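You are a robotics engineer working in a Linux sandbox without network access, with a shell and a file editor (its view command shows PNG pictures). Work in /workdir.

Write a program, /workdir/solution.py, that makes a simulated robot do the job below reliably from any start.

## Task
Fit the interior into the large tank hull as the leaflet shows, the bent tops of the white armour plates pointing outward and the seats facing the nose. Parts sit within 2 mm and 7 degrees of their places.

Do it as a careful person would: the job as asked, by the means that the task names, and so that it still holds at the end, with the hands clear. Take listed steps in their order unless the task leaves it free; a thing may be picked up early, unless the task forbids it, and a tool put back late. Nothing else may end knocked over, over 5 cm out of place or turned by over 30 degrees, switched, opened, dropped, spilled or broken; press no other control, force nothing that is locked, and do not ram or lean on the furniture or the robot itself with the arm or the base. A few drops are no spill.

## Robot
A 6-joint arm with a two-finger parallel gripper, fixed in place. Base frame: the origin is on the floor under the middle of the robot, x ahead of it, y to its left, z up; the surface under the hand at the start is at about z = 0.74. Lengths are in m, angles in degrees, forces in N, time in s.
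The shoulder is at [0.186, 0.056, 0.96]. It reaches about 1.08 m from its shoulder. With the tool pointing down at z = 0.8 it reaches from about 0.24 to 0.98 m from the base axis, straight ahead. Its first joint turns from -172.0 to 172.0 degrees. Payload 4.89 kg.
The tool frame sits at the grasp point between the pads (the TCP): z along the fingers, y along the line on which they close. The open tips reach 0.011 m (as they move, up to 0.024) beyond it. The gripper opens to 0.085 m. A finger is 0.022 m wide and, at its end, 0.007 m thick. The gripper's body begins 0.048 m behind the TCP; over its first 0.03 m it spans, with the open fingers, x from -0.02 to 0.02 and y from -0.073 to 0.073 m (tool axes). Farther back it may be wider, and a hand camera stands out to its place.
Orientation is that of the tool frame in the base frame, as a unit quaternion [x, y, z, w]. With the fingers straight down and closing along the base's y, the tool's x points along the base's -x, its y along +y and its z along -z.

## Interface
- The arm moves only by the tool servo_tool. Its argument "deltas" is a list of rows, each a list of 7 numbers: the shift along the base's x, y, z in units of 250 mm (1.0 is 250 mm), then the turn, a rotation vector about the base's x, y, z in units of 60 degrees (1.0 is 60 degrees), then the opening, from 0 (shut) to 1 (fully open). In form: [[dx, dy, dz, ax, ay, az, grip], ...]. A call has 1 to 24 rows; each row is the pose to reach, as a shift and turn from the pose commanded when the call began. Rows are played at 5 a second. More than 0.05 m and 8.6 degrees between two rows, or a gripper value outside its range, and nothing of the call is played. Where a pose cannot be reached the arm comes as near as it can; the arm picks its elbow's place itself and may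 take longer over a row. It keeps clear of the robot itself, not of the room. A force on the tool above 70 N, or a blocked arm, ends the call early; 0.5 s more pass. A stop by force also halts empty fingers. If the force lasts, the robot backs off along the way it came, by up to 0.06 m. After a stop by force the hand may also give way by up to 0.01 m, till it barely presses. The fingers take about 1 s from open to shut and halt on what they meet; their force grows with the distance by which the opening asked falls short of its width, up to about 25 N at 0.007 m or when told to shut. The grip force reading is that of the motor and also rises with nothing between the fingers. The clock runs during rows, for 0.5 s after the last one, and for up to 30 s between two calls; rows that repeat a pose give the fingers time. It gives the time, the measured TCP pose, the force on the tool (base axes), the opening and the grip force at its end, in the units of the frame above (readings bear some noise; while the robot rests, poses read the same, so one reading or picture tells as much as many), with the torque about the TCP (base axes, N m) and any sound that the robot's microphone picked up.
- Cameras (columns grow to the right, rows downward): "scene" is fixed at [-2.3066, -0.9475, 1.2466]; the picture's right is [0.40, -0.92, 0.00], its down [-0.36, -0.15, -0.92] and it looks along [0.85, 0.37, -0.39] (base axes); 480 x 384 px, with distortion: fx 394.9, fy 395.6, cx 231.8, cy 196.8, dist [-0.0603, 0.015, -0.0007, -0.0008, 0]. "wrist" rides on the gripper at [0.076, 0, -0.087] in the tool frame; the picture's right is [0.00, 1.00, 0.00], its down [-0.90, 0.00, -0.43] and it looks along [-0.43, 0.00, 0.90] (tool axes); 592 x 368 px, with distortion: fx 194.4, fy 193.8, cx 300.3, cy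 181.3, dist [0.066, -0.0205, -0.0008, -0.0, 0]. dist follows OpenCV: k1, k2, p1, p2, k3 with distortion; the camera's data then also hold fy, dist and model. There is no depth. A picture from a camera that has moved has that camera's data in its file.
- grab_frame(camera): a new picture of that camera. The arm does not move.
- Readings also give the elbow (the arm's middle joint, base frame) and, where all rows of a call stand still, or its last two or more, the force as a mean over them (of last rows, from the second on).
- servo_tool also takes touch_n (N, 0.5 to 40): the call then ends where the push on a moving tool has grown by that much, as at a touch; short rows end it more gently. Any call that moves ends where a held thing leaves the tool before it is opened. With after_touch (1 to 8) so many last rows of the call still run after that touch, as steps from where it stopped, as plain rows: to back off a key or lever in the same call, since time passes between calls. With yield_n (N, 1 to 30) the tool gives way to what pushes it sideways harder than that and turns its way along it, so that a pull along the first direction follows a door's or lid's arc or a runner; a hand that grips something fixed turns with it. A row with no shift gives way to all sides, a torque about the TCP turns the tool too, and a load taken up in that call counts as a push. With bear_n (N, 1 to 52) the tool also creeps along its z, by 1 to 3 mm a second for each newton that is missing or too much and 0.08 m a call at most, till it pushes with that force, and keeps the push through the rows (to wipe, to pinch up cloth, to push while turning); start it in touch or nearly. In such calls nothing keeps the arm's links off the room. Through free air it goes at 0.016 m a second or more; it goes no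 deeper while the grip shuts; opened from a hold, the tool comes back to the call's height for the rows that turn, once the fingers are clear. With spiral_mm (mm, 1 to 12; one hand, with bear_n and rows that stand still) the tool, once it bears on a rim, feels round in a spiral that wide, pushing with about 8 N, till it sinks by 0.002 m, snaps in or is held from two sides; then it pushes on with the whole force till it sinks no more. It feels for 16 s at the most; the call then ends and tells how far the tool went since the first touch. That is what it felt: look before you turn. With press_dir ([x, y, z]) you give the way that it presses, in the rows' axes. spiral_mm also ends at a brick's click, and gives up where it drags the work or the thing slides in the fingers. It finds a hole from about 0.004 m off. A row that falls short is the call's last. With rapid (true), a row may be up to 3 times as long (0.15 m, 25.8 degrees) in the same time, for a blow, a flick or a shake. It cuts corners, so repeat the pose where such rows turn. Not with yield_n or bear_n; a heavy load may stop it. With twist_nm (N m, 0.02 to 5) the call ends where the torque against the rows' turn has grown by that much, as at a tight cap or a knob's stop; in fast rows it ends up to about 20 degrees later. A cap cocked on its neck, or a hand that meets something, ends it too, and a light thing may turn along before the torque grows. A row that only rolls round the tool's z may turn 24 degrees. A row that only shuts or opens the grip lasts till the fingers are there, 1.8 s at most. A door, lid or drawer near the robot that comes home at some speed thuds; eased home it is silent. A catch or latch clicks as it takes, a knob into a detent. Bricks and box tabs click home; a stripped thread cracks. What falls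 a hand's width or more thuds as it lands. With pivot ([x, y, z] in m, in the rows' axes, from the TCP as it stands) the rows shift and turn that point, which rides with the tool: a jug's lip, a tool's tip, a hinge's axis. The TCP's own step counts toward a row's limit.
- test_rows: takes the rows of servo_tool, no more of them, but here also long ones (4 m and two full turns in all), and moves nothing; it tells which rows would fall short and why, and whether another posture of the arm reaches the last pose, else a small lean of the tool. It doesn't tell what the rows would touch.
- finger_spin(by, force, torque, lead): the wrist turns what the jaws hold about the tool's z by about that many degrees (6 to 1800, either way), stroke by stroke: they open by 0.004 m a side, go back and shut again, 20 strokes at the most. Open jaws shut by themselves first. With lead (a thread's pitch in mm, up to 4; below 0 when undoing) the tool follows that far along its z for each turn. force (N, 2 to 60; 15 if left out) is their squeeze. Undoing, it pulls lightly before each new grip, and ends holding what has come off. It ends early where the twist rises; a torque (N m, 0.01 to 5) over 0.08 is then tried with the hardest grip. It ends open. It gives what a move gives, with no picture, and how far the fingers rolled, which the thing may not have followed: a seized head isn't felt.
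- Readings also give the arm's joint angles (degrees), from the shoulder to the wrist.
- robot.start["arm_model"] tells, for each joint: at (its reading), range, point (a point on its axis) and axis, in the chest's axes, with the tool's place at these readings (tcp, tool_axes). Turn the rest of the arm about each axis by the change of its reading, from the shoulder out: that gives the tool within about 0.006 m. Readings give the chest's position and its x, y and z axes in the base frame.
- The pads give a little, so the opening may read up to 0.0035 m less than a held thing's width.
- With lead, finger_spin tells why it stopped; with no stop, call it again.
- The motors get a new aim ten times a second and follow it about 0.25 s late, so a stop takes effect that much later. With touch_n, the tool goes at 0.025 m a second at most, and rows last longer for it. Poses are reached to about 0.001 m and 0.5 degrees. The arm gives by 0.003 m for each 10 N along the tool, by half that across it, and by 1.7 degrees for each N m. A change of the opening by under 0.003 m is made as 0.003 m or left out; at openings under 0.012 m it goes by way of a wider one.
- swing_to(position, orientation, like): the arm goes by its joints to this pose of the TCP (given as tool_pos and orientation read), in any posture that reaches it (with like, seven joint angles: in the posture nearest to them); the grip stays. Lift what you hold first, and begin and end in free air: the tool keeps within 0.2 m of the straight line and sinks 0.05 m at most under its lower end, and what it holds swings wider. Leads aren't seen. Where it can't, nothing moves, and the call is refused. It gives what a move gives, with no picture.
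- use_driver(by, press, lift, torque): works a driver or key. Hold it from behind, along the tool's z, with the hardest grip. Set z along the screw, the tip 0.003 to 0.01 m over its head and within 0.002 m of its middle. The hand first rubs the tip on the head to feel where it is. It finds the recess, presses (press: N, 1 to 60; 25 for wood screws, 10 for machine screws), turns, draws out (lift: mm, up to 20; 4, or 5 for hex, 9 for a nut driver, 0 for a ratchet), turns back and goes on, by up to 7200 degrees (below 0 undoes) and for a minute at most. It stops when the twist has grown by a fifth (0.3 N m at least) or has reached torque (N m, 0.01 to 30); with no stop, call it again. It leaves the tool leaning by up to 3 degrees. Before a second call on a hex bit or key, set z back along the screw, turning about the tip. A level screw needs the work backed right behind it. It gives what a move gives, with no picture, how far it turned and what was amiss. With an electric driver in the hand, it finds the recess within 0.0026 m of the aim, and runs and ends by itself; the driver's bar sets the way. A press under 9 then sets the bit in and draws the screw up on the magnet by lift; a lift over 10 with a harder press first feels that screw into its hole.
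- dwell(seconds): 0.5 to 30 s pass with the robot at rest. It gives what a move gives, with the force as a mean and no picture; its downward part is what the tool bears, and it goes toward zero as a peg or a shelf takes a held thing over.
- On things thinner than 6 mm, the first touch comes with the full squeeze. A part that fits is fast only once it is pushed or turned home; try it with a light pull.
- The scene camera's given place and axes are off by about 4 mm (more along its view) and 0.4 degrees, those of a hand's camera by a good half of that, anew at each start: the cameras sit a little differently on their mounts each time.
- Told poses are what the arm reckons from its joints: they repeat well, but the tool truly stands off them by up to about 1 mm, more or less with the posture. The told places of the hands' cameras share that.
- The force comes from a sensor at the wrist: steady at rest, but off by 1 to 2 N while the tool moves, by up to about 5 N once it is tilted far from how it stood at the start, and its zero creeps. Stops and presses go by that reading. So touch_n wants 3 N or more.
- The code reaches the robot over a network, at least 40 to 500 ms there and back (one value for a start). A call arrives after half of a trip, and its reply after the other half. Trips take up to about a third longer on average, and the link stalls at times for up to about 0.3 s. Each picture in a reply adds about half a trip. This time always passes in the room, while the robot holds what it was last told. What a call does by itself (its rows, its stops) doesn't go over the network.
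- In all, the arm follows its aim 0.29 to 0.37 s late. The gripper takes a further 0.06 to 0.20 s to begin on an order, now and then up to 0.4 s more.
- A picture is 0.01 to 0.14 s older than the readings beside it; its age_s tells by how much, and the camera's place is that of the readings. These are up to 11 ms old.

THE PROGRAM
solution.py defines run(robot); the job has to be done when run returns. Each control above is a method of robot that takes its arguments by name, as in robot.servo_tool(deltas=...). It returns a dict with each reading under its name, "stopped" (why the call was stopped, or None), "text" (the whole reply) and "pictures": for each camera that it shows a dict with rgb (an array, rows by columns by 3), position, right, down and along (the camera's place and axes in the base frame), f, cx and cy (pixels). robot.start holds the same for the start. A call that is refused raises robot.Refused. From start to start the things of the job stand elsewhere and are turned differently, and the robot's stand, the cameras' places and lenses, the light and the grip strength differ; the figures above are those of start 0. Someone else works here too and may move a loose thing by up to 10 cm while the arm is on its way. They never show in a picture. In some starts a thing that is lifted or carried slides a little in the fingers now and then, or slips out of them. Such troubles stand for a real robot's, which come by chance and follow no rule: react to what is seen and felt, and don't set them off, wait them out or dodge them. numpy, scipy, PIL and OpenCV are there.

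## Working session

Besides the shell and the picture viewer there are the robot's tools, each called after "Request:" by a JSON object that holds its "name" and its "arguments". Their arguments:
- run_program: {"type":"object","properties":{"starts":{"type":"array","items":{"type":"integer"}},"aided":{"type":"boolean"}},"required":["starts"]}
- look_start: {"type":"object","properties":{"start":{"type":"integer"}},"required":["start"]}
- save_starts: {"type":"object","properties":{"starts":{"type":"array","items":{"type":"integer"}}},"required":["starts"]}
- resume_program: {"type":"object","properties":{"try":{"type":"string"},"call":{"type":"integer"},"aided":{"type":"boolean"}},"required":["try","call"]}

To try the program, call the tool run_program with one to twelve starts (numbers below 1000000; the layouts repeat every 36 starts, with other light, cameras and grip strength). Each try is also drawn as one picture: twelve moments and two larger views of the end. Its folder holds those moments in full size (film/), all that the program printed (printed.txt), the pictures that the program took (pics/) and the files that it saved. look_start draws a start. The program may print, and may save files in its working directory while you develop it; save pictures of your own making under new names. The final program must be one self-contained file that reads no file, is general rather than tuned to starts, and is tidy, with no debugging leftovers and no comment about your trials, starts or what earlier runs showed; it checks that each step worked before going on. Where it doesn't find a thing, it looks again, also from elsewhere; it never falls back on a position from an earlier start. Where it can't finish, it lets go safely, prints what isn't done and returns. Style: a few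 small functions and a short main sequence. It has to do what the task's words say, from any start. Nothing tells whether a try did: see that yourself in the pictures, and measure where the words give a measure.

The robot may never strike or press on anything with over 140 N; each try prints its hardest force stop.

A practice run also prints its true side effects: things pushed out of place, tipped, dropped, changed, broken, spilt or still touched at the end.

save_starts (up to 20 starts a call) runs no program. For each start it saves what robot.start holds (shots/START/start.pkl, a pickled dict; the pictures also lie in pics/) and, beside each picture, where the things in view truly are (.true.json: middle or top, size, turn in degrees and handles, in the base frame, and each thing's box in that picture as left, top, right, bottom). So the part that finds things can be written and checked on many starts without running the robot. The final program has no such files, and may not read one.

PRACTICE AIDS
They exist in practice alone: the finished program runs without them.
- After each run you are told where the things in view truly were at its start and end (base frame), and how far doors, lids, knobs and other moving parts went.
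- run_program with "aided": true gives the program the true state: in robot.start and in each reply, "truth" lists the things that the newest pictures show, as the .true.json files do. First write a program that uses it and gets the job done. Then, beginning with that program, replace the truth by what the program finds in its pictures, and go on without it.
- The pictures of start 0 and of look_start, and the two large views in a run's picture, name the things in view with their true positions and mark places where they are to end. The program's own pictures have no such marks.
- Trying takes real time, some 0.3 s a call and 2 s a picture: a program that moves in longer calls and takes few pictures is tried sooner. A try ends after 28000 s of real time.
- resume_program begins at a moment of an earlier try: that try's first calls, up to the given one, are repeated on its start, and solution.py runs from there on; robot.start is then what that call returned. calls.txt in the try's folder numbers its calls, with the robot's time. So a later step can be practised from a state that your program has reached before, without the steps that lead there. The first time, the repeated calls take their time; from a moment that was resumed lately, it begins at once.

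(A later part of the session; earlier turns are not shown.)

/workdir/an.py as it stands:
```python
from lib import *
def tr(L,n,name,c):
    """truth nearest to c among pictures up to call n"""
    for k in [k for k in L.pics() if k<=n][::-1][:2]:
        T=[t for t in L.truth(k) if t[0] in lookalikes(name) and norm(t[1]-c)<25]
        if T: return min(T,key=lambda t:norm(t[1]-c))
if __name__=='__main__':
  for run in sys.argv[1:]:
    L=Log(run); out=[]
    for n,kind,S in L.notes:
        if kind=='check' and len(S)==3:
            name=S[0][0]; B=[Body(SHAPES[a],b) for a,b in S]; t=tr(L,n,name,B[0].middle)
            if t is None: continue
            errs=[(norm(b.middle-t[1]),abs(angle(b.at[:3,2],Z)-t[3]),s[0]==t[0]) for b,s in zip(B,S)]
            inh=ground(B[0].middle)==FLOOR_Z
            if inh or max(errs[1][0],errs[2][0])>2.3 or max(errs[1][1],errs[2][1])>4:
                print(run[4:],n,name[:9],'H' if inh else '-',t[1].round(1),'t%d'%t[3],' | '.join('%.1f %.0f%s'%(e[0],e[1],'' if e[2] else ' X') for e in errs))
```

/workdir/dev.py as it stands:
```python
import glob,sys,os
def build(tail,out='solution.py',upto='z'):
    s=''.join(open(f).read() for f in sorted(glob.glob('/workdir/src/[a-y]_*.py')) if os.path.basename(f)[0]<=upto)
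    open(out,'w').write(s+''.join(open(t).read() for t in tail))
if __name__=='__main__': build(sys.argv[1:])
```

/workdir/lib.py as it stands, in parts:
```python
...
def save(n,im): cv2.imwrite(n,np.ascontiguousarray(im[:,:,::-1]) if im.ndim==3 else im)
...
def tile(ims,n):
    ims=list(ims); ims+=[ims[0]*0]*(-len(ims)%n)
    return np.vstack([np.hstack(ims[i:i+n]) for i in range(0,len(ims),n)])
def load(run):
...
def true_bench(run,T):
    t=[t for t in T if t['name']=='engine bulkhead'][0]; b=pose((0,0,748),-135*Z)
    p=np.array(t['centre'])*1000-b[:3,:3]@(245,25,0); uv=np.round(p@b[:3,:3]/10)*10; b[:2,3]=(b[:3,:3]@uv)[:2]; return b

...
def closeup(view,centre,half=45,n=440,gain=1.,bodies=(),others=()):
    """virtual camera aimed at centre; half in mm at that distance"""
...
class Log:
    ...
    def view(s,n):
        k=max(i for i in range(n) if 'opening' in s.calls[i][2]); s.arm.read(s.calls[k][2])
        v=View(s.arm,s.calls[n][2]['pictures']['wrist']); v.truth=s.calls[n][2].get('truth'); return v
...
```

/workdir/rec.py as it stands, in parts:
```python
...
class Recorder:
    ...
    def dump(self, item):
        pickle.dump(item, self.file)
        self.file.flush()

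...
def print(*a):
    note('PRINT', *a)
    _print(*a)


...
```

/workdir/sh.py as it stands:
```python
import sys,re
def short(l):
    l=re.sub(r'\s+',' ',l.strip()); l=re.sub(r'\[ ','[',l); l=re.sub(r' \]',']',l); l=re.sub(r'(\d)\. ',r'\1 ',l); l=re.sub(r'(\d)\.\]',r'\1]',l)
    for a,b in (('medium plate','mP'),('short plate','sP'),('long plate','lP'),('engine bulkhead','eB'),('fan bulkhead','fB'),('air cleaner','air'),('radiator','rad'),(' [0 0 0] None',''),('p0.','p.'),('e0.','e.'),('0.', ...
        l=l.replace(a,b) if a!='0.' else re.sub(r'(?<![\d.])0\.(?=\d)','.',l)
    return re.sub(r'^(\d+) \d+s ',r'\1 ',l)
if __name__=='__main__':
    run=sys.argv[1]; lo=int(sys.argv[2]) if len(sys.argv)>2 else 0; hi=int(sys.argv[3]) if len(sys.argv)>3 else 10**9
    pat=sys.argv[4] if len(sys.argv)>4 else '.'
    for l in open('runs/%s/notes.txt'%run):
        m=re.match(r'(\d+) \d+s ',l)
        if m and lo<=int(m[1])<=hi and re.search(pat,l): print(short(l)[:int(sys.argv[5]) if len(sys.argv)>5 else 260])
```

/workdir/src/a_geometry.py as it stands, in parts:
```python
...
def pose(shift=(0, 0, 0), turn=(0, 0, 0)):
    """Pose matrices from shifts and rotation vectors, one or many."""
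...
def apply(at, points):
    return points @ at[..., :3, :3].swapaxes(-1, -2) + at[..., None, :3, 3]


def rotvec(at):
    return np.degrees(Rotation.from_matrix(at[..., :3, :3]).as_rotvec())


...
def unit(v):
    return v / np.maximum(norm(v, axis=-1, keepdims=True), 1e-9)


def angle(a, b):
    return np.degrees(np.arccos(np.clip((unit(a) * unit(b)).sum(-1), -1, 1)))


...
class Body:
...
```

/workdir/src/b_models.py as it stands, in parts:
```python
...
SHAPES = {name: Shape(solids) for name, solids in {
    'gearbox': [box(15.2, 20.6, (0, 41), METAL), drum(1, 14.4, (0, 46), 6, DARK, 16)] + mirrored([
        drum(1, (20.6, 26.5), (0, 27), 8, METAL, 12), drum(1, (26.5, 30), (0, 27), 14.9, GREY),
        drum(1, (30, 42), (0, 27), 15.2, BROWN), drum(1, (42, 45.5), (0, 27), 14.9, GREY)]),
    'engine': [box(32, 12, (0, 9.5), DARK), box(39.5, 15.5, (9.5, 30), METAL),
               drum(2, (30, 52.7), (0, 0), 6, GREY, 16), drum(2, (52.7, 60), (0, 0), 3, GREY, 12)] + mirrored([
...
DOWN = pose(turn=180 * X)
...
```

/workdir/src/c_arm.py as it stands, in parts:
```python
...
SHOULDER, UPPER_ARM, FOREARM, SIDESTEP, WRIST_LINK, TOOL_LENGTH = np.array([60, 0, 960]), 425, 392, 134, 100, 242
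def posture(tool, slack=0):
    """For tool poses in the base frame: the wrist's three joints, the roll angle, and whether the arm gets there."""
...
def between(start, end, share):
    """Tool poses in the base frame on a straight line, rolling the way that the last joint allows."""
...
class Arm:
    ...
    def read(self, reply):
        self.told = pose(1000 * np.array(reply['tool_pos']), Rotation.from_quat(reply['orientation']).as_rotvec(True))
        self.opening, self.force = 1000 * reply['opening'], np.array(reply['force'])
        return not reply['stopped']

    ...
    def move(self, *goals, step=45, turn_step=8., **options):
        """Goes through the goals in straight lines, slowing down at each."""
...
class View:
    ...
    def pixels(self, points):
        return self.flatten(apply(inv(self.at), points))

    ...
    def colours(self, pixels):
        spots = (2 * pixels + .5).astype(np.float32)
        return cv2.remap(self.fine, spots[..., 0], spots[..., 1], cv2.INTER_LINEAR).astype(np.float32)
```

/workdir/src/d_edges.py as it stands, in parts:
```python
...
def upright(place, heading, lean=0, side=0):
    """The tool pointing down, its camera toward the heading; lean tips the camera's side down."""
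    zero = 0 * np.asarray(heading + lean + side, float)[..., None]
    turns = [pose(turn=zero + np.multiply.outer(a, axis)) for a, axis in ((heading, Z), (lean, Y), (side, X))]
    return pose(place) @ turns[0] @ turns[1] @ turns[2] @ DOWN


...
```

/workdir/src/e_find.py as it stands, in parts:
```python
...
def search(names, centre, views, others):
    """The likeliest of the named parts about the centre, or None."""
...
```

```bash
cd /workdir && python3 - <<'E'
import re
for s in (4,7,11,13,2,9):
    out=[];cur=None
    for l in open('runs/014_start%d/notes.txt'%s):
        w=l.split()
        if len(w)<3: continue
        if w[2]=='plan':
            m=re.search(r'<([a-z ]+) \[.*?> \[.*?\] \[(-?\d+),(-?\d+) d(\d+) w(\d+) L(\d+)',l); cur=[w[0],m[1][:3]+m[1].split()[-1][0],'d'+m[4],'w'+m[5],'L'+m[6]]; out.append(cur)
        if w[2] in('landed','pushed'):
            v=re.findall(r'\[([^\]]*)\]',l); z=v[1 if w[2]=='landed' else 0].split()[2]; cur.append(('P' if w[2]=='pushed' else '')+z)
    print(s,' ; '.join(' '.join(c[:12])+('..%d'%len(c) if len(c)>12 else '') for c in out if len(c)>5 and c[2]!='d0' and (len(c)>6 or float(c[5])>.5)))
E
for s in 4 11 13 2 9; do echo == $s; python3 sh.py 014_start$s 0 9999 'PRINT|STOP|cpu' 150; done
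```

```text
4 109 radr d7 w10 L0 5. P-1.2 ; 148 radr d7 w10 L0 6.8 6. P5. -1.1 ; 174 radr d7 w10 L0 4.7 P-1.1 ; 196 locl d5 w22 L0 3.5 P-0.4 ; 220 locl d5 w56 L23 3. P2.6 3. P-1.2 ; 245 seas d5 w26 L11 3.5 P3.3 4.9 2.4 P-1. ; 283 seas d5 w7 L0 4.3 3.8 P3.5 3.5 P-0.9 ; 331 fanb d8 w4 L11 6. P-0.7 ; 381 medp d10 w40 L45 9. P0.6 ; 401 medp d8 w13 L0 12. 4.7 P4.6 4.9 P5. 4.8 P4.8..46 ; 483 medp d8 w13 L0 5.7 P5.3 5.5 P-1.2 ; 528 shop d10 w30 L34 7.9 P-0. ; 548 shop d8 w13 L0 5.8 P-1.2 ; 567 shop d8 w13 L0 5.1 P-1.3 ; 586 medp d10 w13 L11 10.4 2.7 P2.6 ; 628 shop d10 w30 L34 8.6 P-0.1 ; 647 shop d8 w13 L0 5.6 P-1.5 ; 670 lonp d8 w13 L11 5.5 P5.2 7.2 5.4 P4.7 5.3 P5.3..24 ; 714 lonp d8 w13 L0 6.1 P5.6 5.1 P-1.7 ; 735 lonp d8 w13 L0 6. P5.9 5.8 P5.7 5.6 P5.9 6.2..16 ; 767 lonp d8 w13 L0 5.7 P5.5 5.5 P5.4 5.3 P5.1 5.5..17 ; 800 lonp d8 w13 L0 6. P5.9 5.7 P5.6 5.6 P5. 6.5..17 ; 834 lonp d8 w13 L0 6.2 P5.7 4.9 P-1.1 ; 855 lonp d8 w13 L0 6.4 P5.5 6.9 P-1.8 ; 880 shop d10 w30 L0 7.2 P-0.6 ; 942 shop d8 w13 L11 5.7 P5.5 5.6 P-1.5
7 64 enge d5 w46 L0 3.4 P-0.4 ; 126 radr d7 w10 L11 8.8 1.5 P1.3 ; 147 radr d7 w10 L0 4.6 P-0.8 ; 170 radr d7 w10 L0 4.7 P-1.7 ; 192 locl d5 w22 L0 3.5 P2.8 4.3 0.2 ; 245 seas d5 w26 L0 2.8 P2.2 ; 312 fanb d8 w4 L0 5.4 P-1.1 ; 335 lonp d8 w13 L11 6.2 P-0.6 ; 353 lonp d8 w13 L0 7.2 7.6 7.4 6. P4.9 7.1 8.3..17 ; 390 lonp d8 w13 L0 5.4 P-1.6 ; 409 lonp d8 w13 L11 5.4 P-0.7 ; 428 lonp d8 w13 L0 5.8 P-1.5 ; 446 lonp d8 w13 L0 5.2 P4.6 -1.6 ; 488 medp d10 w40 L34 1.1 ; 505 medp d8 w13 L0 6.4 P4.6 5.8 P-1.4 ; 568 shop d8 w13 L11 5.7 P5.2 5. P-1.5 ; 620 shop d8 w13 L23 4.4 P2.4 ; 656 shop d10 w30 L45 9.2 0.3 ; 675 shop d8 w13 L0 5.5 P-1. ; 698 lonp d8 w13 L11 5.8 P5.6 -1.3 ; 768 medp d10 w40 L45 0.8 ; 786 medp d8 w13 L0 6.2 P5.8 6. P-1.3 ; 808 medp d8 w13 L0 6. P6.1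 5.9 P-1.3 ; 878 medp d10 w13 L11 1. ; 895 shop d8 w13 L0 5.7 P5.7 -1.4 ; 916 shop d8 w13 L0 6.3 P6.4 5.6 P-1.1
11 43 geag d5 w34 L0 2.7 P-0.9 ; 108 radr d7 w10 L0 4.4 P1.8 ; 127 radr d7 w10 L0 4.7 P1.1 ; 255 seas d5 w26 L0 2.1 P-1. ; 277 engb d10 w4 L34 0.8 ; 351 lonp d8 w13 L11 5.4 P-0.9 ; 381 lonp d8 w13 L11 5.3 P2.8 ; 418 lonp d8 w13 L0 5.7 P5.4 -1.3 ; 464 medp d10 w40 L34 9.3 10.1 0.5 ; 487 medp d8 w13 L0 12. 12.1 6.6 P6.5 6.5 P6.2 6.8..45 ; 566 medp d8 w13 L11 1.1 ; 584 medp d8 w13 L0 6.4 P-1. ; 604 medp d8 w13 L11 6.6 P-1.3
13 173 radr d7 w10 L11 4.4 P-1.6 ; 219 locl d5 w22 L0 3.4 P-0.8 ; 262 seas d5 w26 L11 4.4 5.3 1.8 P1.5 ; 288 engb d10 w4 L34 1.1 ; 307 engb d8 w4 L34 6.5 P-0.2 ; 351 fanb d8 w4 L11 0.8 ; 372 lonp d8 w13 L11 4.7 P-1.7 ; 394 medp d10 w40 L45 8.7 P0.6 ; 414 medp d8 w13 L0 6. P5.7 5.1 P-1.6 ; 454 shop d10 w30 L56 0.9 ; 473 shop d8 w13 L11 4.3 P-1.5 ; 514 lonp d8 w13 L11 2. P1.7
2 43 geag d5 w34 L0 3.4 P3.2 3.6 P3.1 -0.6 ; 70 enge d5 w46 L0 2.7 P-0.8 ; 113 radr d7 w10 L0 4.9 P-1.2 ; 158 locl d5 w22 L0 3.2 P-0.4 ; 180 locl d5 w22 L0 2.4 P-0.8 ; 202 seas d5 w26 L0 3.2 P2.8 3.2 P-0.7 ; 227 seas d5 w26 L11 2.8 P-1. ; 249 engb d8 w4 L11 5.3 P-1. ; 272 fanb d8 w4 L11 6. P5. 4. P2.9 ; 297 lonp d8 w13 L11 5.4 P-1.2 ; 315 lonp d8 w13 L0 5.8 P-1.2 ; 368 lonp d8 w13 L0 15.9 15.4 14.5 15. 15.1 15. 14.7..26 ; 430 lonp d8 w13 L11 14.8 14.6 14.8 9.5 12. 11.2 10...19
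9 43 geag d5 w34 L0 3.4 P-0.6 ; 65 enge d5 w46 L0 3.2 P-0.5 ; 108 radr d7 w10 L0 5.2 P-1.1 ; 132 radr d7 w10 L0 3.9 P-1.2 ; 150 radr d7 w10 L11 7.1 6.9 7.6 7.9 7.9 1.1 ; 183 locl d5 w22 L0 2.7 P2.5 ; 206 locl d5 w22 L23 3.7 P3.4 3.7 P3.4 -0.6 ; 243 seas d5 w26 L11 3.7 P3.4 4. P3.9 -0.1 ; 272 seas d5 w7 L11 3. P3. 2.7 P-1. ; 319 fanb d8 w4 L11 5.5 P-0.8 ; 341 lonp d8 w13 L11 5. P-1.3
== 4
275 PRINT the seat is not where it was
377 PRINT the mP is not where it was
479 PRINT the mP did not go into its place
972 STOPPED stopped in row 17: the held thing left the tool; the commanded pose is now the measured one []
974 PRINT the arm was stopped on its way
982 PRINT no way was found to take the sP
986 PRINT no way was found to take the sP
990 PRINT no way was found to take the sP
994 PRINT no way was found to take the sP
998 PRINT no way was found to take the sP
998 PRINT Traceback (most recent call last):
998 cpu 335.32
== 11
314 PRINT no way was found to take the eB
318 PRINT no way was found to take the eB
322 PRINT no way was found to take the eB
377 PRINT the lP was not gripped well
562 PRINT the mP did not go into its place
716 STOPPED None ['heard: thud']
717 PRINT ath), **options)
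717 cpu 270.82
== 13
71 STOPPED stopped in row 5: the held thing left the tool; the commanded pose is now the measured one []
73 PRINT the arm was stopped on its way
327 PRINT no way was found to take the eB
331 PRINT no way was found to take the eB
335 PRINT no way was found to take the eB
339 PRINT no way was found to take the eB
343 PRINT no way was found to take the eB
448 STOPPED stopped in row 5: the held thing left the tool; the commanded pose is now the measured one []
450 PRINT the arm was stopped on its way
556 PRINT no way was found to take the lP
568 PRINT no way was found to take the lP
577 PRINT the fingers met something at the lP
581 PRINT no way was found to take the lP
589 PRINT no way was found to take the lP
667 PRINT no way was found to take the lP
667 PRINT Traceback (most recent call last):
667 cpu 339.18
== 2
356 PRINT no way was found to take the lP
360 PRINT no way was found to take the lP
426 PRINT the lP did not go into its place
478 PRINT no way was found to take the lP
482 PRINT no way was found to take the lP
486 PRINT no way was found to take the lP
486 PRINT Traceback (most recent call last):
486 cpu 213.18
== 9
239 PRINT the seat is not where it was
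368 PRINT the fingers met something at the mP
373 PRINT ath), **options)
373 cpu 148.18
```

```bash
cd /workdir && python3 sh.py 014_start11 273 352 'plan|check <eB|PRINT|SEAT' 330; echo; python3 sh.py 014_start13 284 351 'plan|check <eB|PRINT|SEAT' 330; echo;  python3 sh.py 014_start9 360 380 . 250; python3 sh.py 014_start11 700 720 . 250; python3 an.py 014_start11 014_start13 | grep 'engine bu'
```

```text
273 SEATED <seat [122.1 -20.9 50.1] t1 p1.02 e.62> [.1 .1 -.9] [-.6 .6 -.2]
277 plan <eB [245.2 25.1 27.1] t180 p.73 e.74> [245,25 d0 w4 L56 h90 c3.8] [245,-2 d10 w4 L34 h-90 c4.5] [245,-2 d10 w4 L0 h90 c1.5] [245,52 d10 w4 L0 h-90 c1.5] [245,52 d10 w4 L56 h90 c4.6] [-6,0 d8 w4 L34 h-90 c4.3] n8
295 plan <eB [245.1 24 56.3] t90 p.87 e.54> [245,51 d0 w4 L56 h90 c3.2] [-6,0 d8 w4 L34 h-90 c4.3] n2
314 PRINT no way was found to take the eB
318 PRINT no way was found to take the eB
322 PRINT no way was found to take the eB
326 SEATED <eB [-6.7 -.2 55.2] t1 p.82 e.81> [-.7 -.2 -.8] [.5 .6 -0]
330 plan <fB [-245.1 24.4 27] t0 p.75 e.85> [-245,24 d0 w4 L11 h-90 c2.4] [-112,0 d8 w4 L11 h-90 c2.6] n6
347 SEATED <fB [-111.9 .3 55.4] t1 p.99 e.80> [.1 .3 -.6] [-.1 -.6 -.1]
351 plan <lP [40 -145.7 27.6] t7 p.70 e.89> [40,-153 d0 w13 L13 h179 c1.7] [30,46 d8 w13 L11 h180 c1.7] n2

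284 SEATED <seat [121.4 -21.7 50.8] t1 p1.13 e.71> [-.6 -.7 -.2] [-.5 -.9 -0]
288 plan <eB [244.7 24.9 26.9] t180 p.83 e.75> [244,24 d0 w4 L56 h90 c3.8] [245,-2 d10 w4 L34 h-90 c4.5] [245,-2 d10 w4 L0 h90 c1.8] [245,52 d10 w4 L0 h-90 c1.8] [245,52 d10 w4 L56 h90 c4.7] [-6,0 d8 w4 L34 h-90 c4.1] n12
307 plan <eB [244.5 23.9 56.3] t90 p.84 e.67> [244,50 d0 w4 L56 h90 c3.4] [-6,0 d8 w4 L34 h-90 c4.1] n4
327 PRINT no way was found to take the eB
331 PRINT no way was found to take the eB
335 PRINT no way was found to take the eB
339 PRINT no way was found to take the eB
343 PRINT no way was found to take the eB
347 SEATED <eB [-6.8 .4 55.1] t1 p.92 e.80> [-.8 .4 -.9] [.4 .6 0]
351 plan <fB [-245.2 25 27.4] t0 p.83 e.89> [-245,25 d0 w4 L11 h-90 c2.2] [-112,0 d8 w4 L11 h-90 c2.6] n2

363 check <mP [129.8 -155.3 7.6] t90 p.89 e.82> -> <mP [130 -155.3 7.1] t90 p.89 e.80> <mP [130 -155.3 7.1] t90 p.89 e.81>
363 plan <mP [130 -155.3 7.1] t90 p.89 e.81> [131,-127 d0 w40 L56 h89 c3.9] [40,-153 d10 w40 L34 h-90 c4.3] [40,-153 d10 w13 L0 h180 c1.6] [83,46 d8 w13 L0 h180 c1.8] n13
365 before <mP [130 -155.3 7.1] t90 p.89 e.81> <mP [130 -155.4 7.1] t90 p.92 e.81> <mP [129.9 -155.5 7] t90 p.98 e.93>
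366 reached [-.2 -.1 42.7] [2.7 -1.4 .6]
368 PRINT the fingers met something at the mP
372 check <mP [130 -155.3 7.1] t90 p.89 e.81> -> <mP [129.7 -155.6 7.4] t90 p.94 e.90> <mP [129.7 -156 7.9] t91 p.95 e.97>
372 plan <mP [129.7 -156 7.9] t91 p.95 e.97> [128,-183 d0 w40 L1 h-93 c2.0] [350,18 d0 w40 L11 h90 c2.3] [350,18 d0 w40 L57 h90 c3.9] [40,-153 d10 w40 L23 h-90 c3.5] [40,-153 d10 w13 L0 h0 c1.6] [83,46 d8 w13 L0 h0 c1.9] n40
373 PRINT ath), **options)
373 cpu 148.18
701 landed [0 0] [-.4 -.2 1] [.2 0 .9]
707 check <mP [319.6 -150.2 7.5] t90 p.92 e.87> -> <mP [319.6 -149.7 6.8] t90 p.98 e.83> <mP [319.6 -149.7 6.7] t90 p.98 e.83>
707 plan <mP [319.6 -149.7 6.8] t90 p.98 e.83> [319,-121 d0 w40 L45 h88 c3.3] [-245,25 d10 w40 L45 h180 c5.9] [-245,25 d10 w13 L0 h-90 c1.7] [83,46 d8 w13 L0 h180 c1.9] n7
710 before <mP [319.6 -149.7 6.8] t90 p.98 e.83> <mP [319.6 -149.7 6.8] t90 p.97 e.76> <mP [319.7 -149.7 6.9] t90 p.93 e.71>
711 reached [.2 -.5 .2] [-.3 2.2 -2.6]
714 lifted True 40 40.00 [-.6 2 -3.7]
716 STOPPED None ['heard: thud']
717 PRINT ath), **options)
717 cpu 270.82
start11 277 engine bu - [244.3  24.4  28.4] t0 3.0 2 | 2.3 3 | 1.7 180
start11 314 engine bu H [-6.7 -0.5 56.4] t0 1.3 0 | 1.5 1 | 1.4 180
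start11 318 engine bu H [-6.7 -0.5 56.4] t0 1.4 180 | 1.3 179 | 1.3 179
start11 322 engine bu H [-6.7 -0.5 56.4] t0 1.3 179 | 0.9 180 | 36.5 89
start11 326 engine bu H [-6.7 -0.5 56.4] t0 0.9 180 | 0.9 179 | 1.2 1
start13 288 engine bu - [244.6  25.1  27.7] t0 1.1 1 | 0.9 0 | 0.8 180
start13 327 engine bu H [-6.4  0.3 55.7] t0 0.6 0 | 0.8 1 | 0.7 180
start13 331 engine bu H [-6.4  0.3 55.7] t0 0.7 180 | 0.8 180 | 0.8 180
start13 335 engine bu H [-6.4  0.3 55.7] t0 0.8 180 | 0.8 180 | 29.3 97
start13 339 engine bu H [-6.4  0.3 55.7] t0 0.8 180 | 1.9 180 | 1.8 180
start13 343 engine bu H [-6.4  0.3 55.7] t0 1.9 180 | 1.0 180 | 1.8 177
start13 347 engine bu H [-6.4  0.3 55.7] t0 1.0 180 | 0.6 180 | 0.7 1
```

```bash
cd /workdir && cat > t.py <<'E'
from lib import *
for r,ns in (('014_start9',(366,373)),('014_start11',(716,717))):
    L=Log(r)
    for n in ns:
        name,kw,rep,t=L.calls[n]; print(r,n,name,len(kw.get('deltas',[])),np.array(kw['deltas'])[[0,-1]].round(3).tolist() if 'deltas' in kw else ''); print('   ',rep['text'].replace('\n',' | ')[:700])
L=Log('014_start13'); ims=[]
for n,k,S in L.notes:
    if k=='check' and n in(288,327) and len(S)==3:
        b=Body(SHAPES['engine bulkhead'],S[0][1])
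        for m in (n-2,n): ims+=[closeup(L.view(m),b.middle,70,330,gain=1.3),closeup(L.view(m),b.middle,70,330,gain=1.3,bodies=[b])]
save('v/a.png',tile(ims,4))
E
python3 t.py
```

```text
014_start9 366 servo_tool 4 [[0.019, -0.021, -0.019, -0.001, -0.003, 0.001, 0.565], [0.101, -0.112, -0.101, -0.002, -0.006, 0.001, 0.565]]
    time_s: 734.0 | tool_pos: [0.2338, -0.4838, 0.7951] | orientation: [0.809, -0.354, 0.427, 0.196] | force: [2.7, -1.4, 0.6] | torque: [0.11, 0.2, -0.09] | opening: 0.0483 | grip_force: 0.0 | joint angles: [-106.6, 46.4, 0.0, 145.1, 229.4, 45.2, 136.9] | elbow: [-0.0211, -0.2971, 1.253] | out of reach, approached as far as the arm can: row 1 (row 1: the arm would meet the robot's body; short by 0.006 m and 0.0 degrees) | joints allow a turn about the tool's z of: [30.0, -310.0] | chest position: [-0.0, -0.0001, 0.9599] | chest axes: [[1.0, 0.0, 0.0], [0.0, 1.0, 0.0], [0.0, 0.0, 1.0]]
014_start9 373 servo_tool 22 [[-0.0, 0.0, 0.086, -0.0, -0.0, 0.0, 0.565], [0.214, -0.237, 0.154, -0.628, 1.199, 1.957, 0.565]]
    time_s: 744.1 | tool_pos: [0.2303, -0.4792, 0.8009] | orientation: [0.809, -0.354, 0.427, 0.196] | force: [2.7, -1.5, 0.5] | torque: [0.11, 0.18, -0.08] | opening: 0.0483 | grip_force: 0.2 | joint angles: [-107.5, 45.1, 0.0, 146.3, 228.7, 44.7, 135.9] | elbow: [-0.0243, -0.2891, 1.2599] | out of reach, approached as far as the arm can: row 1 (row 1: the arm would meet the robot's body; short by 0.021 m and 0.0 degrees) | joints allow a turn about the tool's z of: [0.0, -310.0] | chest position: [-0.0, -0.0001, 0.9599] | chest axes: [[1.0, 0.0, 0.0], [0.0, 1.0, 0.0], [0.0, 0.0, 1.0]]
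014_start11 716 servo_tool 1 [[0.0, 0.0, 0.0, -0.0, -0.0, -0.0, 0.529], [0.0, 0.0, 0.0, -0.0, -0.0, -0.0, 0.529]]
    time_s: 1666.8 | tool_pos: [0.1266, -0.6509, 0.8705] | orientation: [0.852, -0.357, 0.356, 0.143] | force: [-0.3, 1.7, -3.6] | mean force: [-0.44, 1.7, -3.56] | torque: [-0.46, -0.3, -0.15] | opening: 0.0449 | grip_force: 0.1 | joint angles: [-110.5, 29.3, 0.0, 117.3, 168.9, 49.7, 123.2] | elbow: [-0.006, -0.1971, 1.3311] | joints allow a turn about the tool's z of: [50.0, -290.0] | chest position: [-0.0, -0.0, 0.9599] | chest axes: [[1.0, 0.0, 0.0], [0.0, 1.0, 0.0], [0.0, 0.0, 1.0]] | heard: thud
014_start11 717 servo_tool 7 [[-0.006, 0.006, 0.009, -0.0, 0.0, 0.0, 0.529], [-0.091, 0.09, 0.127, -0.0, 0.0, 0.0, 0.529]]
    time_s: 1668.1 | tool_pos: [0.1266, -0.6509, 0.8705] | orientation: [0.852, -0.357, 0.356, 0.143] | force: [-0.7, 1.6, -3.5] | torque: [-0.45, -0.33, -0.11] | opening: 0.0449 | grip_force: 0.1 | joint angles: [-110.5, 29.3, 0.0, 117.3, 168.9, 49.7, 123.2] | elbow: [-0.006, -0.1971, 1.3311] | out of reach, approached as far as the arm can: row 2 (row 2: the arm would meet the robot's body; short by 0.009 m and 0.0 degrees) | joints allow a turn about the tool's z of: [0.0, -290.0] | chest position: [-0.0, -0.0, 0.9599] | chest axes: [[1.0, 0.0, 0.0], [0.0, 1.0, 0.0], [0.0, 0.0, 1.0]]
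```

View /workdir/v/a.png

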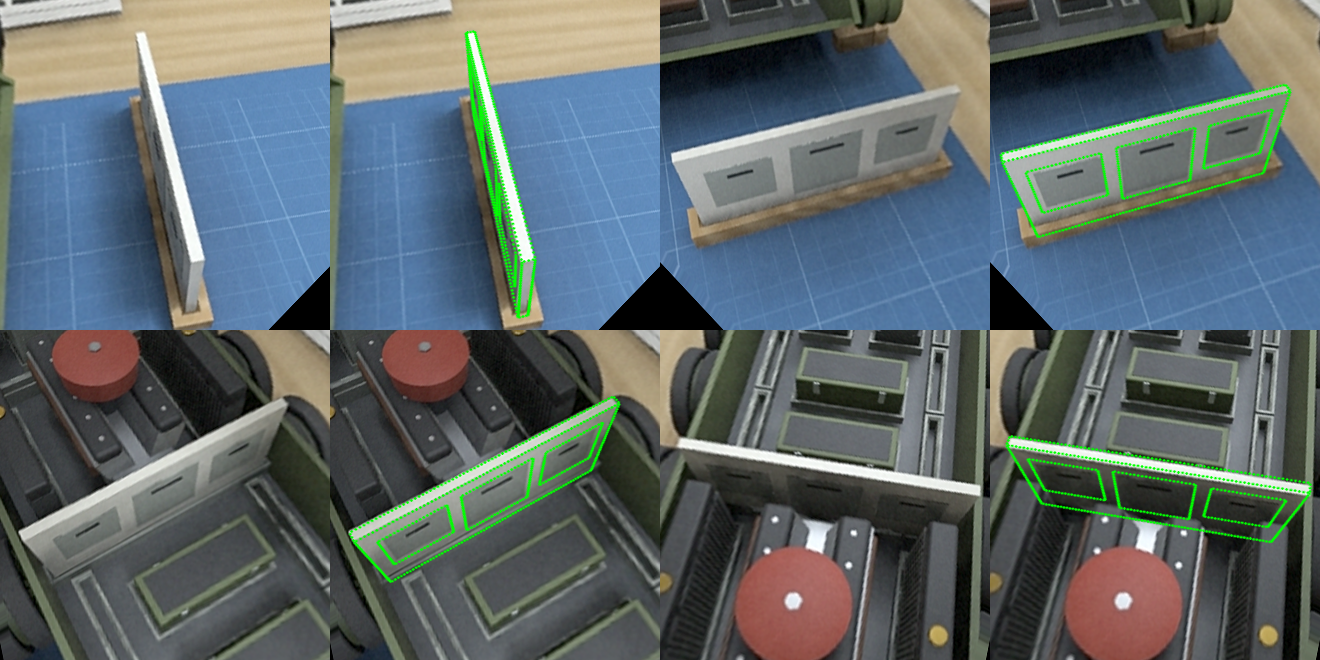

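```bash
cd /workdir && cat > t.py <<'E'
from lib import *
ims=[]
for r in ('014_start9','014_start11'):
    f=sorted(glob.glob('runs/%s/film/*'%r))[-1]; im=cv2.imread(f)[:,:,::-1]; print(im.shape)
    ims.append(cv2.resize(im[0:200,130:400],None,fx=2.4,fy=2.4,interpolation=cv2.INTER_CUBIC))
top=np.hstack(ims)
L=Log('014_start13'); faces=[]
for n,k,S in L.notes:
    if k=='check' and n in(288,327) and len(S)==3:
        at=S[1][1]
        for m in (n-2,n):
            v=L.view(m); sgn=np.sign(apply(inv(at),v.at[None,:3,3])[0,0])
            y,z=np.meshgrid(np.arange(-60,60,.2),np.arange(58,-2,-.2)); P=apply(at,np.dstack([0*y+2*sgn,y,z]))
            im=v.colours(v.pixels(P)).astype(np.uint8)
            for t in range(0,60,10): cv2.line(im,(0,(58-t)*5),(12,(58-t)*5),(255,0,0))
            for t in range(-50,60,10): cv2.line(im,((t+60)*5,0),((t+60)*5,10),(255,0,0))
            faces.append(im)
b=np.hstack(faces[1:3]); W=max(b.shape[1],top.shape[1])
save('v/a.png',np.vstack([np.pad(a,((0,0),(0,W-a.shape[1]),(0,0))) for a in (top,b)]))
print(json.dumps(L.calls[0][2]['arm_model'])[:1500])
E
python3 t.py
```

```text
(400, 640, 3)
(400, 640, 3)
{"at": [-87.87, 15.35, 0.0, 80.0, 95.34, 89.98, -87.85], "range": [[-170.0, 170.0], [-95.0, 112.0], [0.0, 0.0], [2.0, 164.0], [-66.0, 273.0], [-170.0, 170.0], [-175.0, 175.0]], "point": [[0.06, 0.0, 0.0], [0.1979, 0.0051, 0.0], [0.1979, 0.0051, 0.0], [0.0712, -0.1122, 0.4098], [0.0857, -0.5022, 0.3733], [0.2126, -0.4975, 0.3733], [0.2164, -0.5974, 0.2733]], "axis": [[0.0, 0.0, 1.0], [0.9993, 0.0372, 0.0], [0.0, 0.0, 0.0], [0.9993, 0.0372, 0.0], [-0.9993, -0.0372, 0.0], [-0.0372, 0.9993, 0.0002], [0.0003, 0.0002, -1.0]], "slides": [false, false, false, false, false, false, false], "tcp": [0.2164, -0.5974, 0.1312], "tool_axes": [[-1.0, 0.0003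, -0.0003], [0.0003, 1.0, 0.0002], [0.0003, 0.0002, -1.0]]}
```

View /workdir/v/a.png

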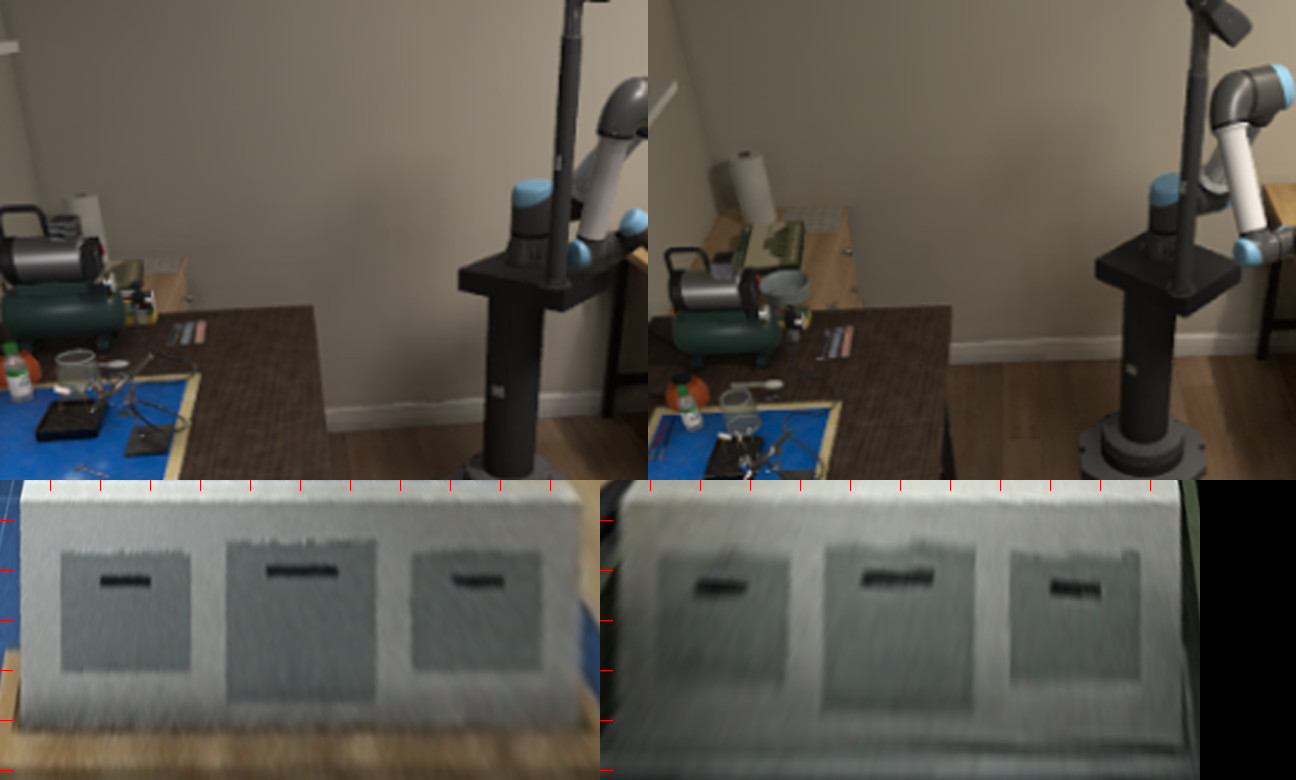

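```bash
cd /workdir && cat > m_j5.py <<'E'


def _run(robot):
    import re
    arm = Arm(robot)
    out, rng = [], np.random.default_rng(int(abs(robot.start['tool_pos'][0]) * 1e4))
    for roll0 in (-110, 0, 110):
        home = upright((400, -450, 1000), 135)
        arm.move(home @ pose(turn=(posture(home)[1] - roll0) * Z))
        for _ in range(450):
            bench = pose((rng.uniform(380, 520), rng.uniform(-660, -445), 748), -135 * Z)
            a = rng.uniform(0, 6.283)
            lean = rng.uniform(20, 64) * np.array([np.cos(a), np.sin(a), 0])
            goal = bench @ pose((rng.uniform(-480, 520), rng.uniform(-260, 130), rng.choice([5, 5, 60, 150])), lean) @ DOWN
            goal = goal @ pose(turn=(posture(goal)[1] - roll0 - rng.uniform(-58, 58)) * Z)
            if not posture(goal, 8)[2]:
                continue
            rows = between(arm.told, goal, np.linspace(0, 1, 21)[1:] ** .6)
            deltas = np.c_[(rows[:, :3, 3] - arm.told[:3, 3]) / 250, rotvec(rows @ inv(arm.told)) / 60, np.ones(len(rows))]
            out.append((rows, robot.robot.test_rows(deltas=deltas.tolist())['text']))
    pickle.dump(out, open('probe.pkl', 'wb'))
E
python3 dev.py rec.py m_j5.py
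```

```text
(no output)
```

Request:
{"name": "run_program", "arguments": {"starts": [9], "aided": true}}

```text
start 9: the program ran to its end; ended at 68 s after 1143 calls; force stops 0; side effects: none; picture: runs/015_start9/film.png
truly, at the start (base frame, m): model gearbox middle [0.596, -0.243, 0.774], turned -135.0 degrees; model engine middle [0.691, -0.241, 0.778], turned -31.0 degrees; fan bulkhead middle [0.672, -0.396, 0.775], turned -135.0 degrees; engine bulkhead middle [0.325, -0.743, 0.775], turned -135.0 degrees; model radiator middle [0.732, -0.33, 0.776], turned -135.0 degrees; floor locker middle [0.266, -0.772, 0.758], turned -158.0 degrees; long inner armour plate middle [0.502, -0.305, 0.776], turned 45.0 degrees; medium inner armour plate middle [0.129, -0.699, 0.754], turned -134.0 degrees; short inner armour plate middle [0.577, -0.272, 0.754], turned -134.0 degrees; model radiator middle [0.771, -0.368, 0.776], turned -135.0 degrees; floor locker middle [0.336, -0.864, 0.756], turned -7.0 degrees; crew seat middle [0.227, -0.942, 0.762], turned -6.0 degrees; long inner armour plate middle [0.349, -0.476, 0.776], turned -135.0 degrees; medium inner armour plate middle [0.279, -0.534, 0.755], turned 42.0 degrees; short inner armour plate middle [0.325, -0.42, 0.753], turned -13.0 degrees
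truly, at the end (base frame, m): model gearbox middle [0.596, -0.243, 0.774], turned -135.0 degrees; model engine middle [0.691, -0.241, 0.778], turned -31.0 degrees; fan bulkhead middle [0.672, -0.396, 0.775], turned -135.0 degrees; engine bulkhead middle [0.325, -0.743, 0.775], turned -135.0 degrees; model radiator middle [0.732, -0.33, 0.776], turned -135.0 degrees; floor locker middle [0.266, -0.772, 0.758], turned -158.0 degrees; long inner armour plate middle [0.502, -0.305, 0.776], turned 45.0 degrees; medium inner armour plate middle [0.129, -0.699, 0.754], turned -134.0 degrees; short inner armour plate middle [0.577, -0.272, 0.754], turned -134.0 degrees; model radiator middle [0.771, -0.368, 0.776], turned -135.0 degrees; floor locker middle [0.336, -0.864, 0.756], turned -7.0 degrees; crew seat middle [0.227, -0.942, 0.762], turned -6.0 degrees; long inner armour plate middle [0.349, -0.476, 0.776], turned -135.0 degrees; medium inner armour plate middle [0.279, -0.534, 0.755], turned 42.0 degrees; short inner armour plate middle [0.325, -0.42, 0.753], turned -13.0 degrees; large tank hull middle [0.481, -0.552, 0.783], turned -135.0 degrees
```

```bash
cd /workdir && cat > t.py <<'E'
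from lib import *
import re
from collections import Counter
D=pickle.load(open('runs/015_start9/probe.pkl','rb'))
def joints(tool):
    J,roll,_=posture(tool); c,w,w1=J[...,0,:],J[...,1,:],J[...,2,:]
    side=unit(w-w1); out=np.cross(side,Z); d=w1-SHOULDER; f=(d*out).sum(-1); r=np.hypot(f,d[...,2])
    el=np.arctan2(d[...,2],f)+np.arccos(np.clip((425**2+r*r-392**2)/(2*425*r),-1,1))
    elbow=SHOULDER+425*(np.cos(el)[...,None]*out+np.sin(el)[...,None]*Z)
    return dict(j1=np.degrees(np.arctan2(out[...,1],out[...,0])),j5=angle(side,tool[...,:3,2]),roll=roll,elbow=elbow,w1=w1,w=w,c=c,r=r,j4=angle(unit(w-c),unit(elbow-w1)))
C=Counter(); bad=[]; ok=[]
for rows,t in D:
    m=re.search(r'\(row (\d+): ([^;]*)',t); C[m[2] if m else 'ok']+=1
    k=int(m[1])-1 if m else 20
    ok+=list(rows[:k])
    if m: bad.append((m[2],rows[k]))
print(C); ok=np.array(ok); pickle.dump((ok,bad),open('probe2.pkl','wb'))
O=joints(ok); print('ok j1 min',O['j1'].min(),'j5',O['j5'].min(),O['j5'].max())
for why,b in sorted(bad,key=lambda b:(b[0],joints(b[1])['j1']))[::max(1,len(bad)//45)]:
    j=joints(b); print(why[-12:],*['%s %s'%(k,np.round(j[k]).astype(int)) for k in ('j1','j5','roll','j4','r','elbow','w1')])
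E
python3 t.py
```

```text
Counter({'ok': 1116, "the arm would meet the robot's body": 23})
ok j1 min -120.28860732662604 j5 27.500768976640845 149.78645269027595
robot's body j1 -116 j5 54 roll -74 j4 39 r 440 elbow [  10 -101 1370] w1 [-122 -369 1116]
robot's body j1 -114 j5 60 roll 148 j4 55 r 422 elbow [  11 -111 1367] w1 [-103 -366 1092]
robot's body j1 -110 j5 57 roll -94 j4 102 r 262 elbow [  -3 -169 1345] w1 [ -32 -246  962]
robot's body j1 -110 j5 46 roll -43 j4 59 r 398 elbow [ -12 -195 1331] w1 [ -78 -372  987]
robot's body j1 -110 j5 54 roll -134 j4 19 r 414 elbow [  -5 -177 1341] w1 [ -82 -385 1018]
robot's body j1 -110 j5 65 roll 103 j4 38 r 400 elbow [   0 -164 1347] w1 [ -76 -371 1023]
robot's body j1 -110 j5 68 roll 18 j4 24 r 484 elbow [   3 -157 1351] w1 [ -99 -436 1095]
robot's body j1 -110 j5 71 roll 73 j4 71 r 431 elbow [  10 -140 1358] w1 [ -81 -392 1072]
robot's body j1 -110 j5 62 roll 129 j4 52 r 447 elbow [  14 -128 1363] w1 [ -84 -400 1098]
robot's body j1 -110 j5 81 roll -18 j4 77 r 437 elbow [   6 -151 1353] w1 [ -84 -399 1063]
robot's body j1 -110 j5 63 roll -33 j4 30 r 493 elbow [   1 -164 1348] w1 [-100 -446 1096]
robot's body j1 -109 j5 69 roll 39 j4 102 r 274 elbow [  -7 -193 1333] w1 [ -30 -258  947]
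robot's body j1 -109 j5 72 roll 5 j4 36 r 472 elbow [  14 -133 1361] w1 [ -85 -421 1115]
robot's body j1 -109 j5 56 roll -32 j4 32 r 330 elbow [   5 -160 1350] w1 [ -47 -310  991]
robot's body j1 -109 j5 48 roll 77 j4 30 r 384 elbow [   5 -160 1350] w1 [ -63 -358 1019]
robot's body j1 -109 j5 59 roll 129 j4 45 r 489 elbow [  10 -147 1356] w1 [ -90 -439 1114]
robot's body j1 -109 j5 54 roll 129 j4 96 r 382 elbow [   2 -171 1345] w1 [ -62 -359 1007]
robot's body j1 -108 j5 44 roll -69 j4 69 r 246 elbow [   1 -177 1342] w1 [ -18 -233  955]
robot's body j1 -84 j5 106 roll 6 j4 153 r 240 elbow [  91 -317 1242] w1 [  81 -219  862]
robot's body j1 -83 j5 37 roll 113 j4 132 r 293 elbow [ 102 -331 1223] w1 [  94 -264  837]
robot's body j1 -62 j5 149 roll 131 j4 97 r 451 elbow [ 207 -278 1246] w1 [ 267 -391  875]
robot's body j1 -61 j5 88 roll 151 j4 157 r 257 elbow [ 218 -281 1237] w1 [ 175 -204  855]
robot's body j1 -27 j5 148 roll -39 j4 64 r 376 elbow [ 271 -109 1312] w1 [ 394 -172  945]
```

```bash
cd /workdir && cat >> t.py <<'E'
print('----')
B=joints(np.array([b for w,b in bad])); m=B['j1']<-100
def dist(J,p):
    a,b=J['elbow'][:,:2],J['w1'][:,:2]; t=np.clip(((p-a)*(b-a)).sum(1)/((b-a)**2).sum(1),0,1); return norm(a+t[:,None]*(b-a)-p,axis=1)
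k=O['j1']<-95; Ok={a:b[k] for a,b in O.items()}
res=sorted((dist(B,np.array([x,y]))[m].max()-dist(Ok,np.array([x,y])).min(),x,y,dist(B,np.array([x,y]))[m].max()) for x in range(-250,0,10) for y in range(-300,0,10))
print(res[:5])
for zmax in (860,880,900,920):
    k=O['w1'][:,2]<zmax; print(zmax,np.sort(norm(O['w1'][k,:2]-(60,0),axis=1))[:5])
for r,n in (('014_start9',366),('014_start11',717)):
    L=Log(r); L.arm.read(L.calls[n][2]); J=joints(L.arm.told[None]); print(J['elbow'],J['w1'],dist(J,np.array(res[0][1:3])))
E
python3 t.py | sed -n '/----/,$p'
```

```text
----
[(np.float64(14.58499622141668), -20, -200, np.float64(16.95390345217546)), (np.float64(15.38002827740156), -30, -220, np.float64(16.856562736631414)), (np.float64(15.460720683758355), -20, -190, np.float64(16.023759490660876)), (np.float64(16.784237391953567), -10, -180, np.float64(17.051244167719492)), (np.float64(17.114497899120032), -20, -180, np.float64(19.176233326084247))]
860 [269.55 276.13 278.62 278.65 282.34]
880 [208.54 214.59 225.73 238.78 248.65]
900 [208.54 214.03 214.59 218.13 219.79]
920 [208.54 214.03 214.59 218.13 219.79]
[[ -27.97 -295.07 1252.95]] [[  -5.62 -220.12  868.83]] [24.73]
[[ -12.88 -194.77 1330.64]] [[ -88.5  -396.86 1003.37]] [4.83]
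```

```bash
cd /workdir && cat >> t.py <<'E'
print('====')
E1=np.vstack([B['elbow'][m],[[-6,-197,1331]]]); E0=Ok['elbow']
res=sorted((norm(E1-p,axis=1).max()-norm(E0-p,axis=1).min(),*p,norm(E1-p,axis=1).max()) for p in product(range(-250,0,10),range(-300,0,10),range(1250,1600,10)))
print(np.round(res[:4],1))
k=O['j1']<-103; print(np.c_[O['j1'][k],norm(O['elbow'][k,:2]-(60,0),axis=1)][np.argsort(O['j1'][k])][::12].round().tolist())
E
python3 t.py | sed -n '/====/,$p'
```

```text
====
[[   2.9 -250.  -190.  1570.   341.6]
 [   2.9 -250.  -200.  1590.   355.9]
 [   3.  -250.  -180.  1550.   328.3]
 [   3.  -120.   -80.  1250.   182.3]]
[[-120.0, 338.0], [-118.0, 317.0], [-116.0, 291.0], [-115.0, 278.0], [-114.0, 299.0], [-113.0, 337.0], [-113.0, 249.0], [-112.0, 289.0], [-112.0, 322.0], [-111.0, 367.0], [-110.0, 251.0], [-110.0, 223.0], [-110.0, 100.0], [-109.0, 282.0], [-109.0, 303.0], [-109.0, 175.0], [-108.0, 338.0], [-108.0, 356.0], [-108.0, 280.0], [-108.0, 210.0], [-107.0, 334.0], [-107.0, 286.0], [-107.0, 273.0], [-107.0, 198.0], [-107.0, 304.0], [-106.0, 192.0], [-106.0, 214.0], [-106.0, 304.0], [-106.0, 365.0], [-105.0, 185.0], [-105.0, 249.0], [-105.0, 305.0], [-105.0, 208.0], [-105.0, 135.0], [-105.0, 295.0], [-105.0, 346.0], [-104.0, 118.0], [-104.0, 237.0], [-104.0, 210.0], [-104.0, 198.0], [-104.0, 344.0], [-104.0, 137.0], [-103.0, 308.0], [-103.0, 240.0], [-103.0, 302.0]]
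```

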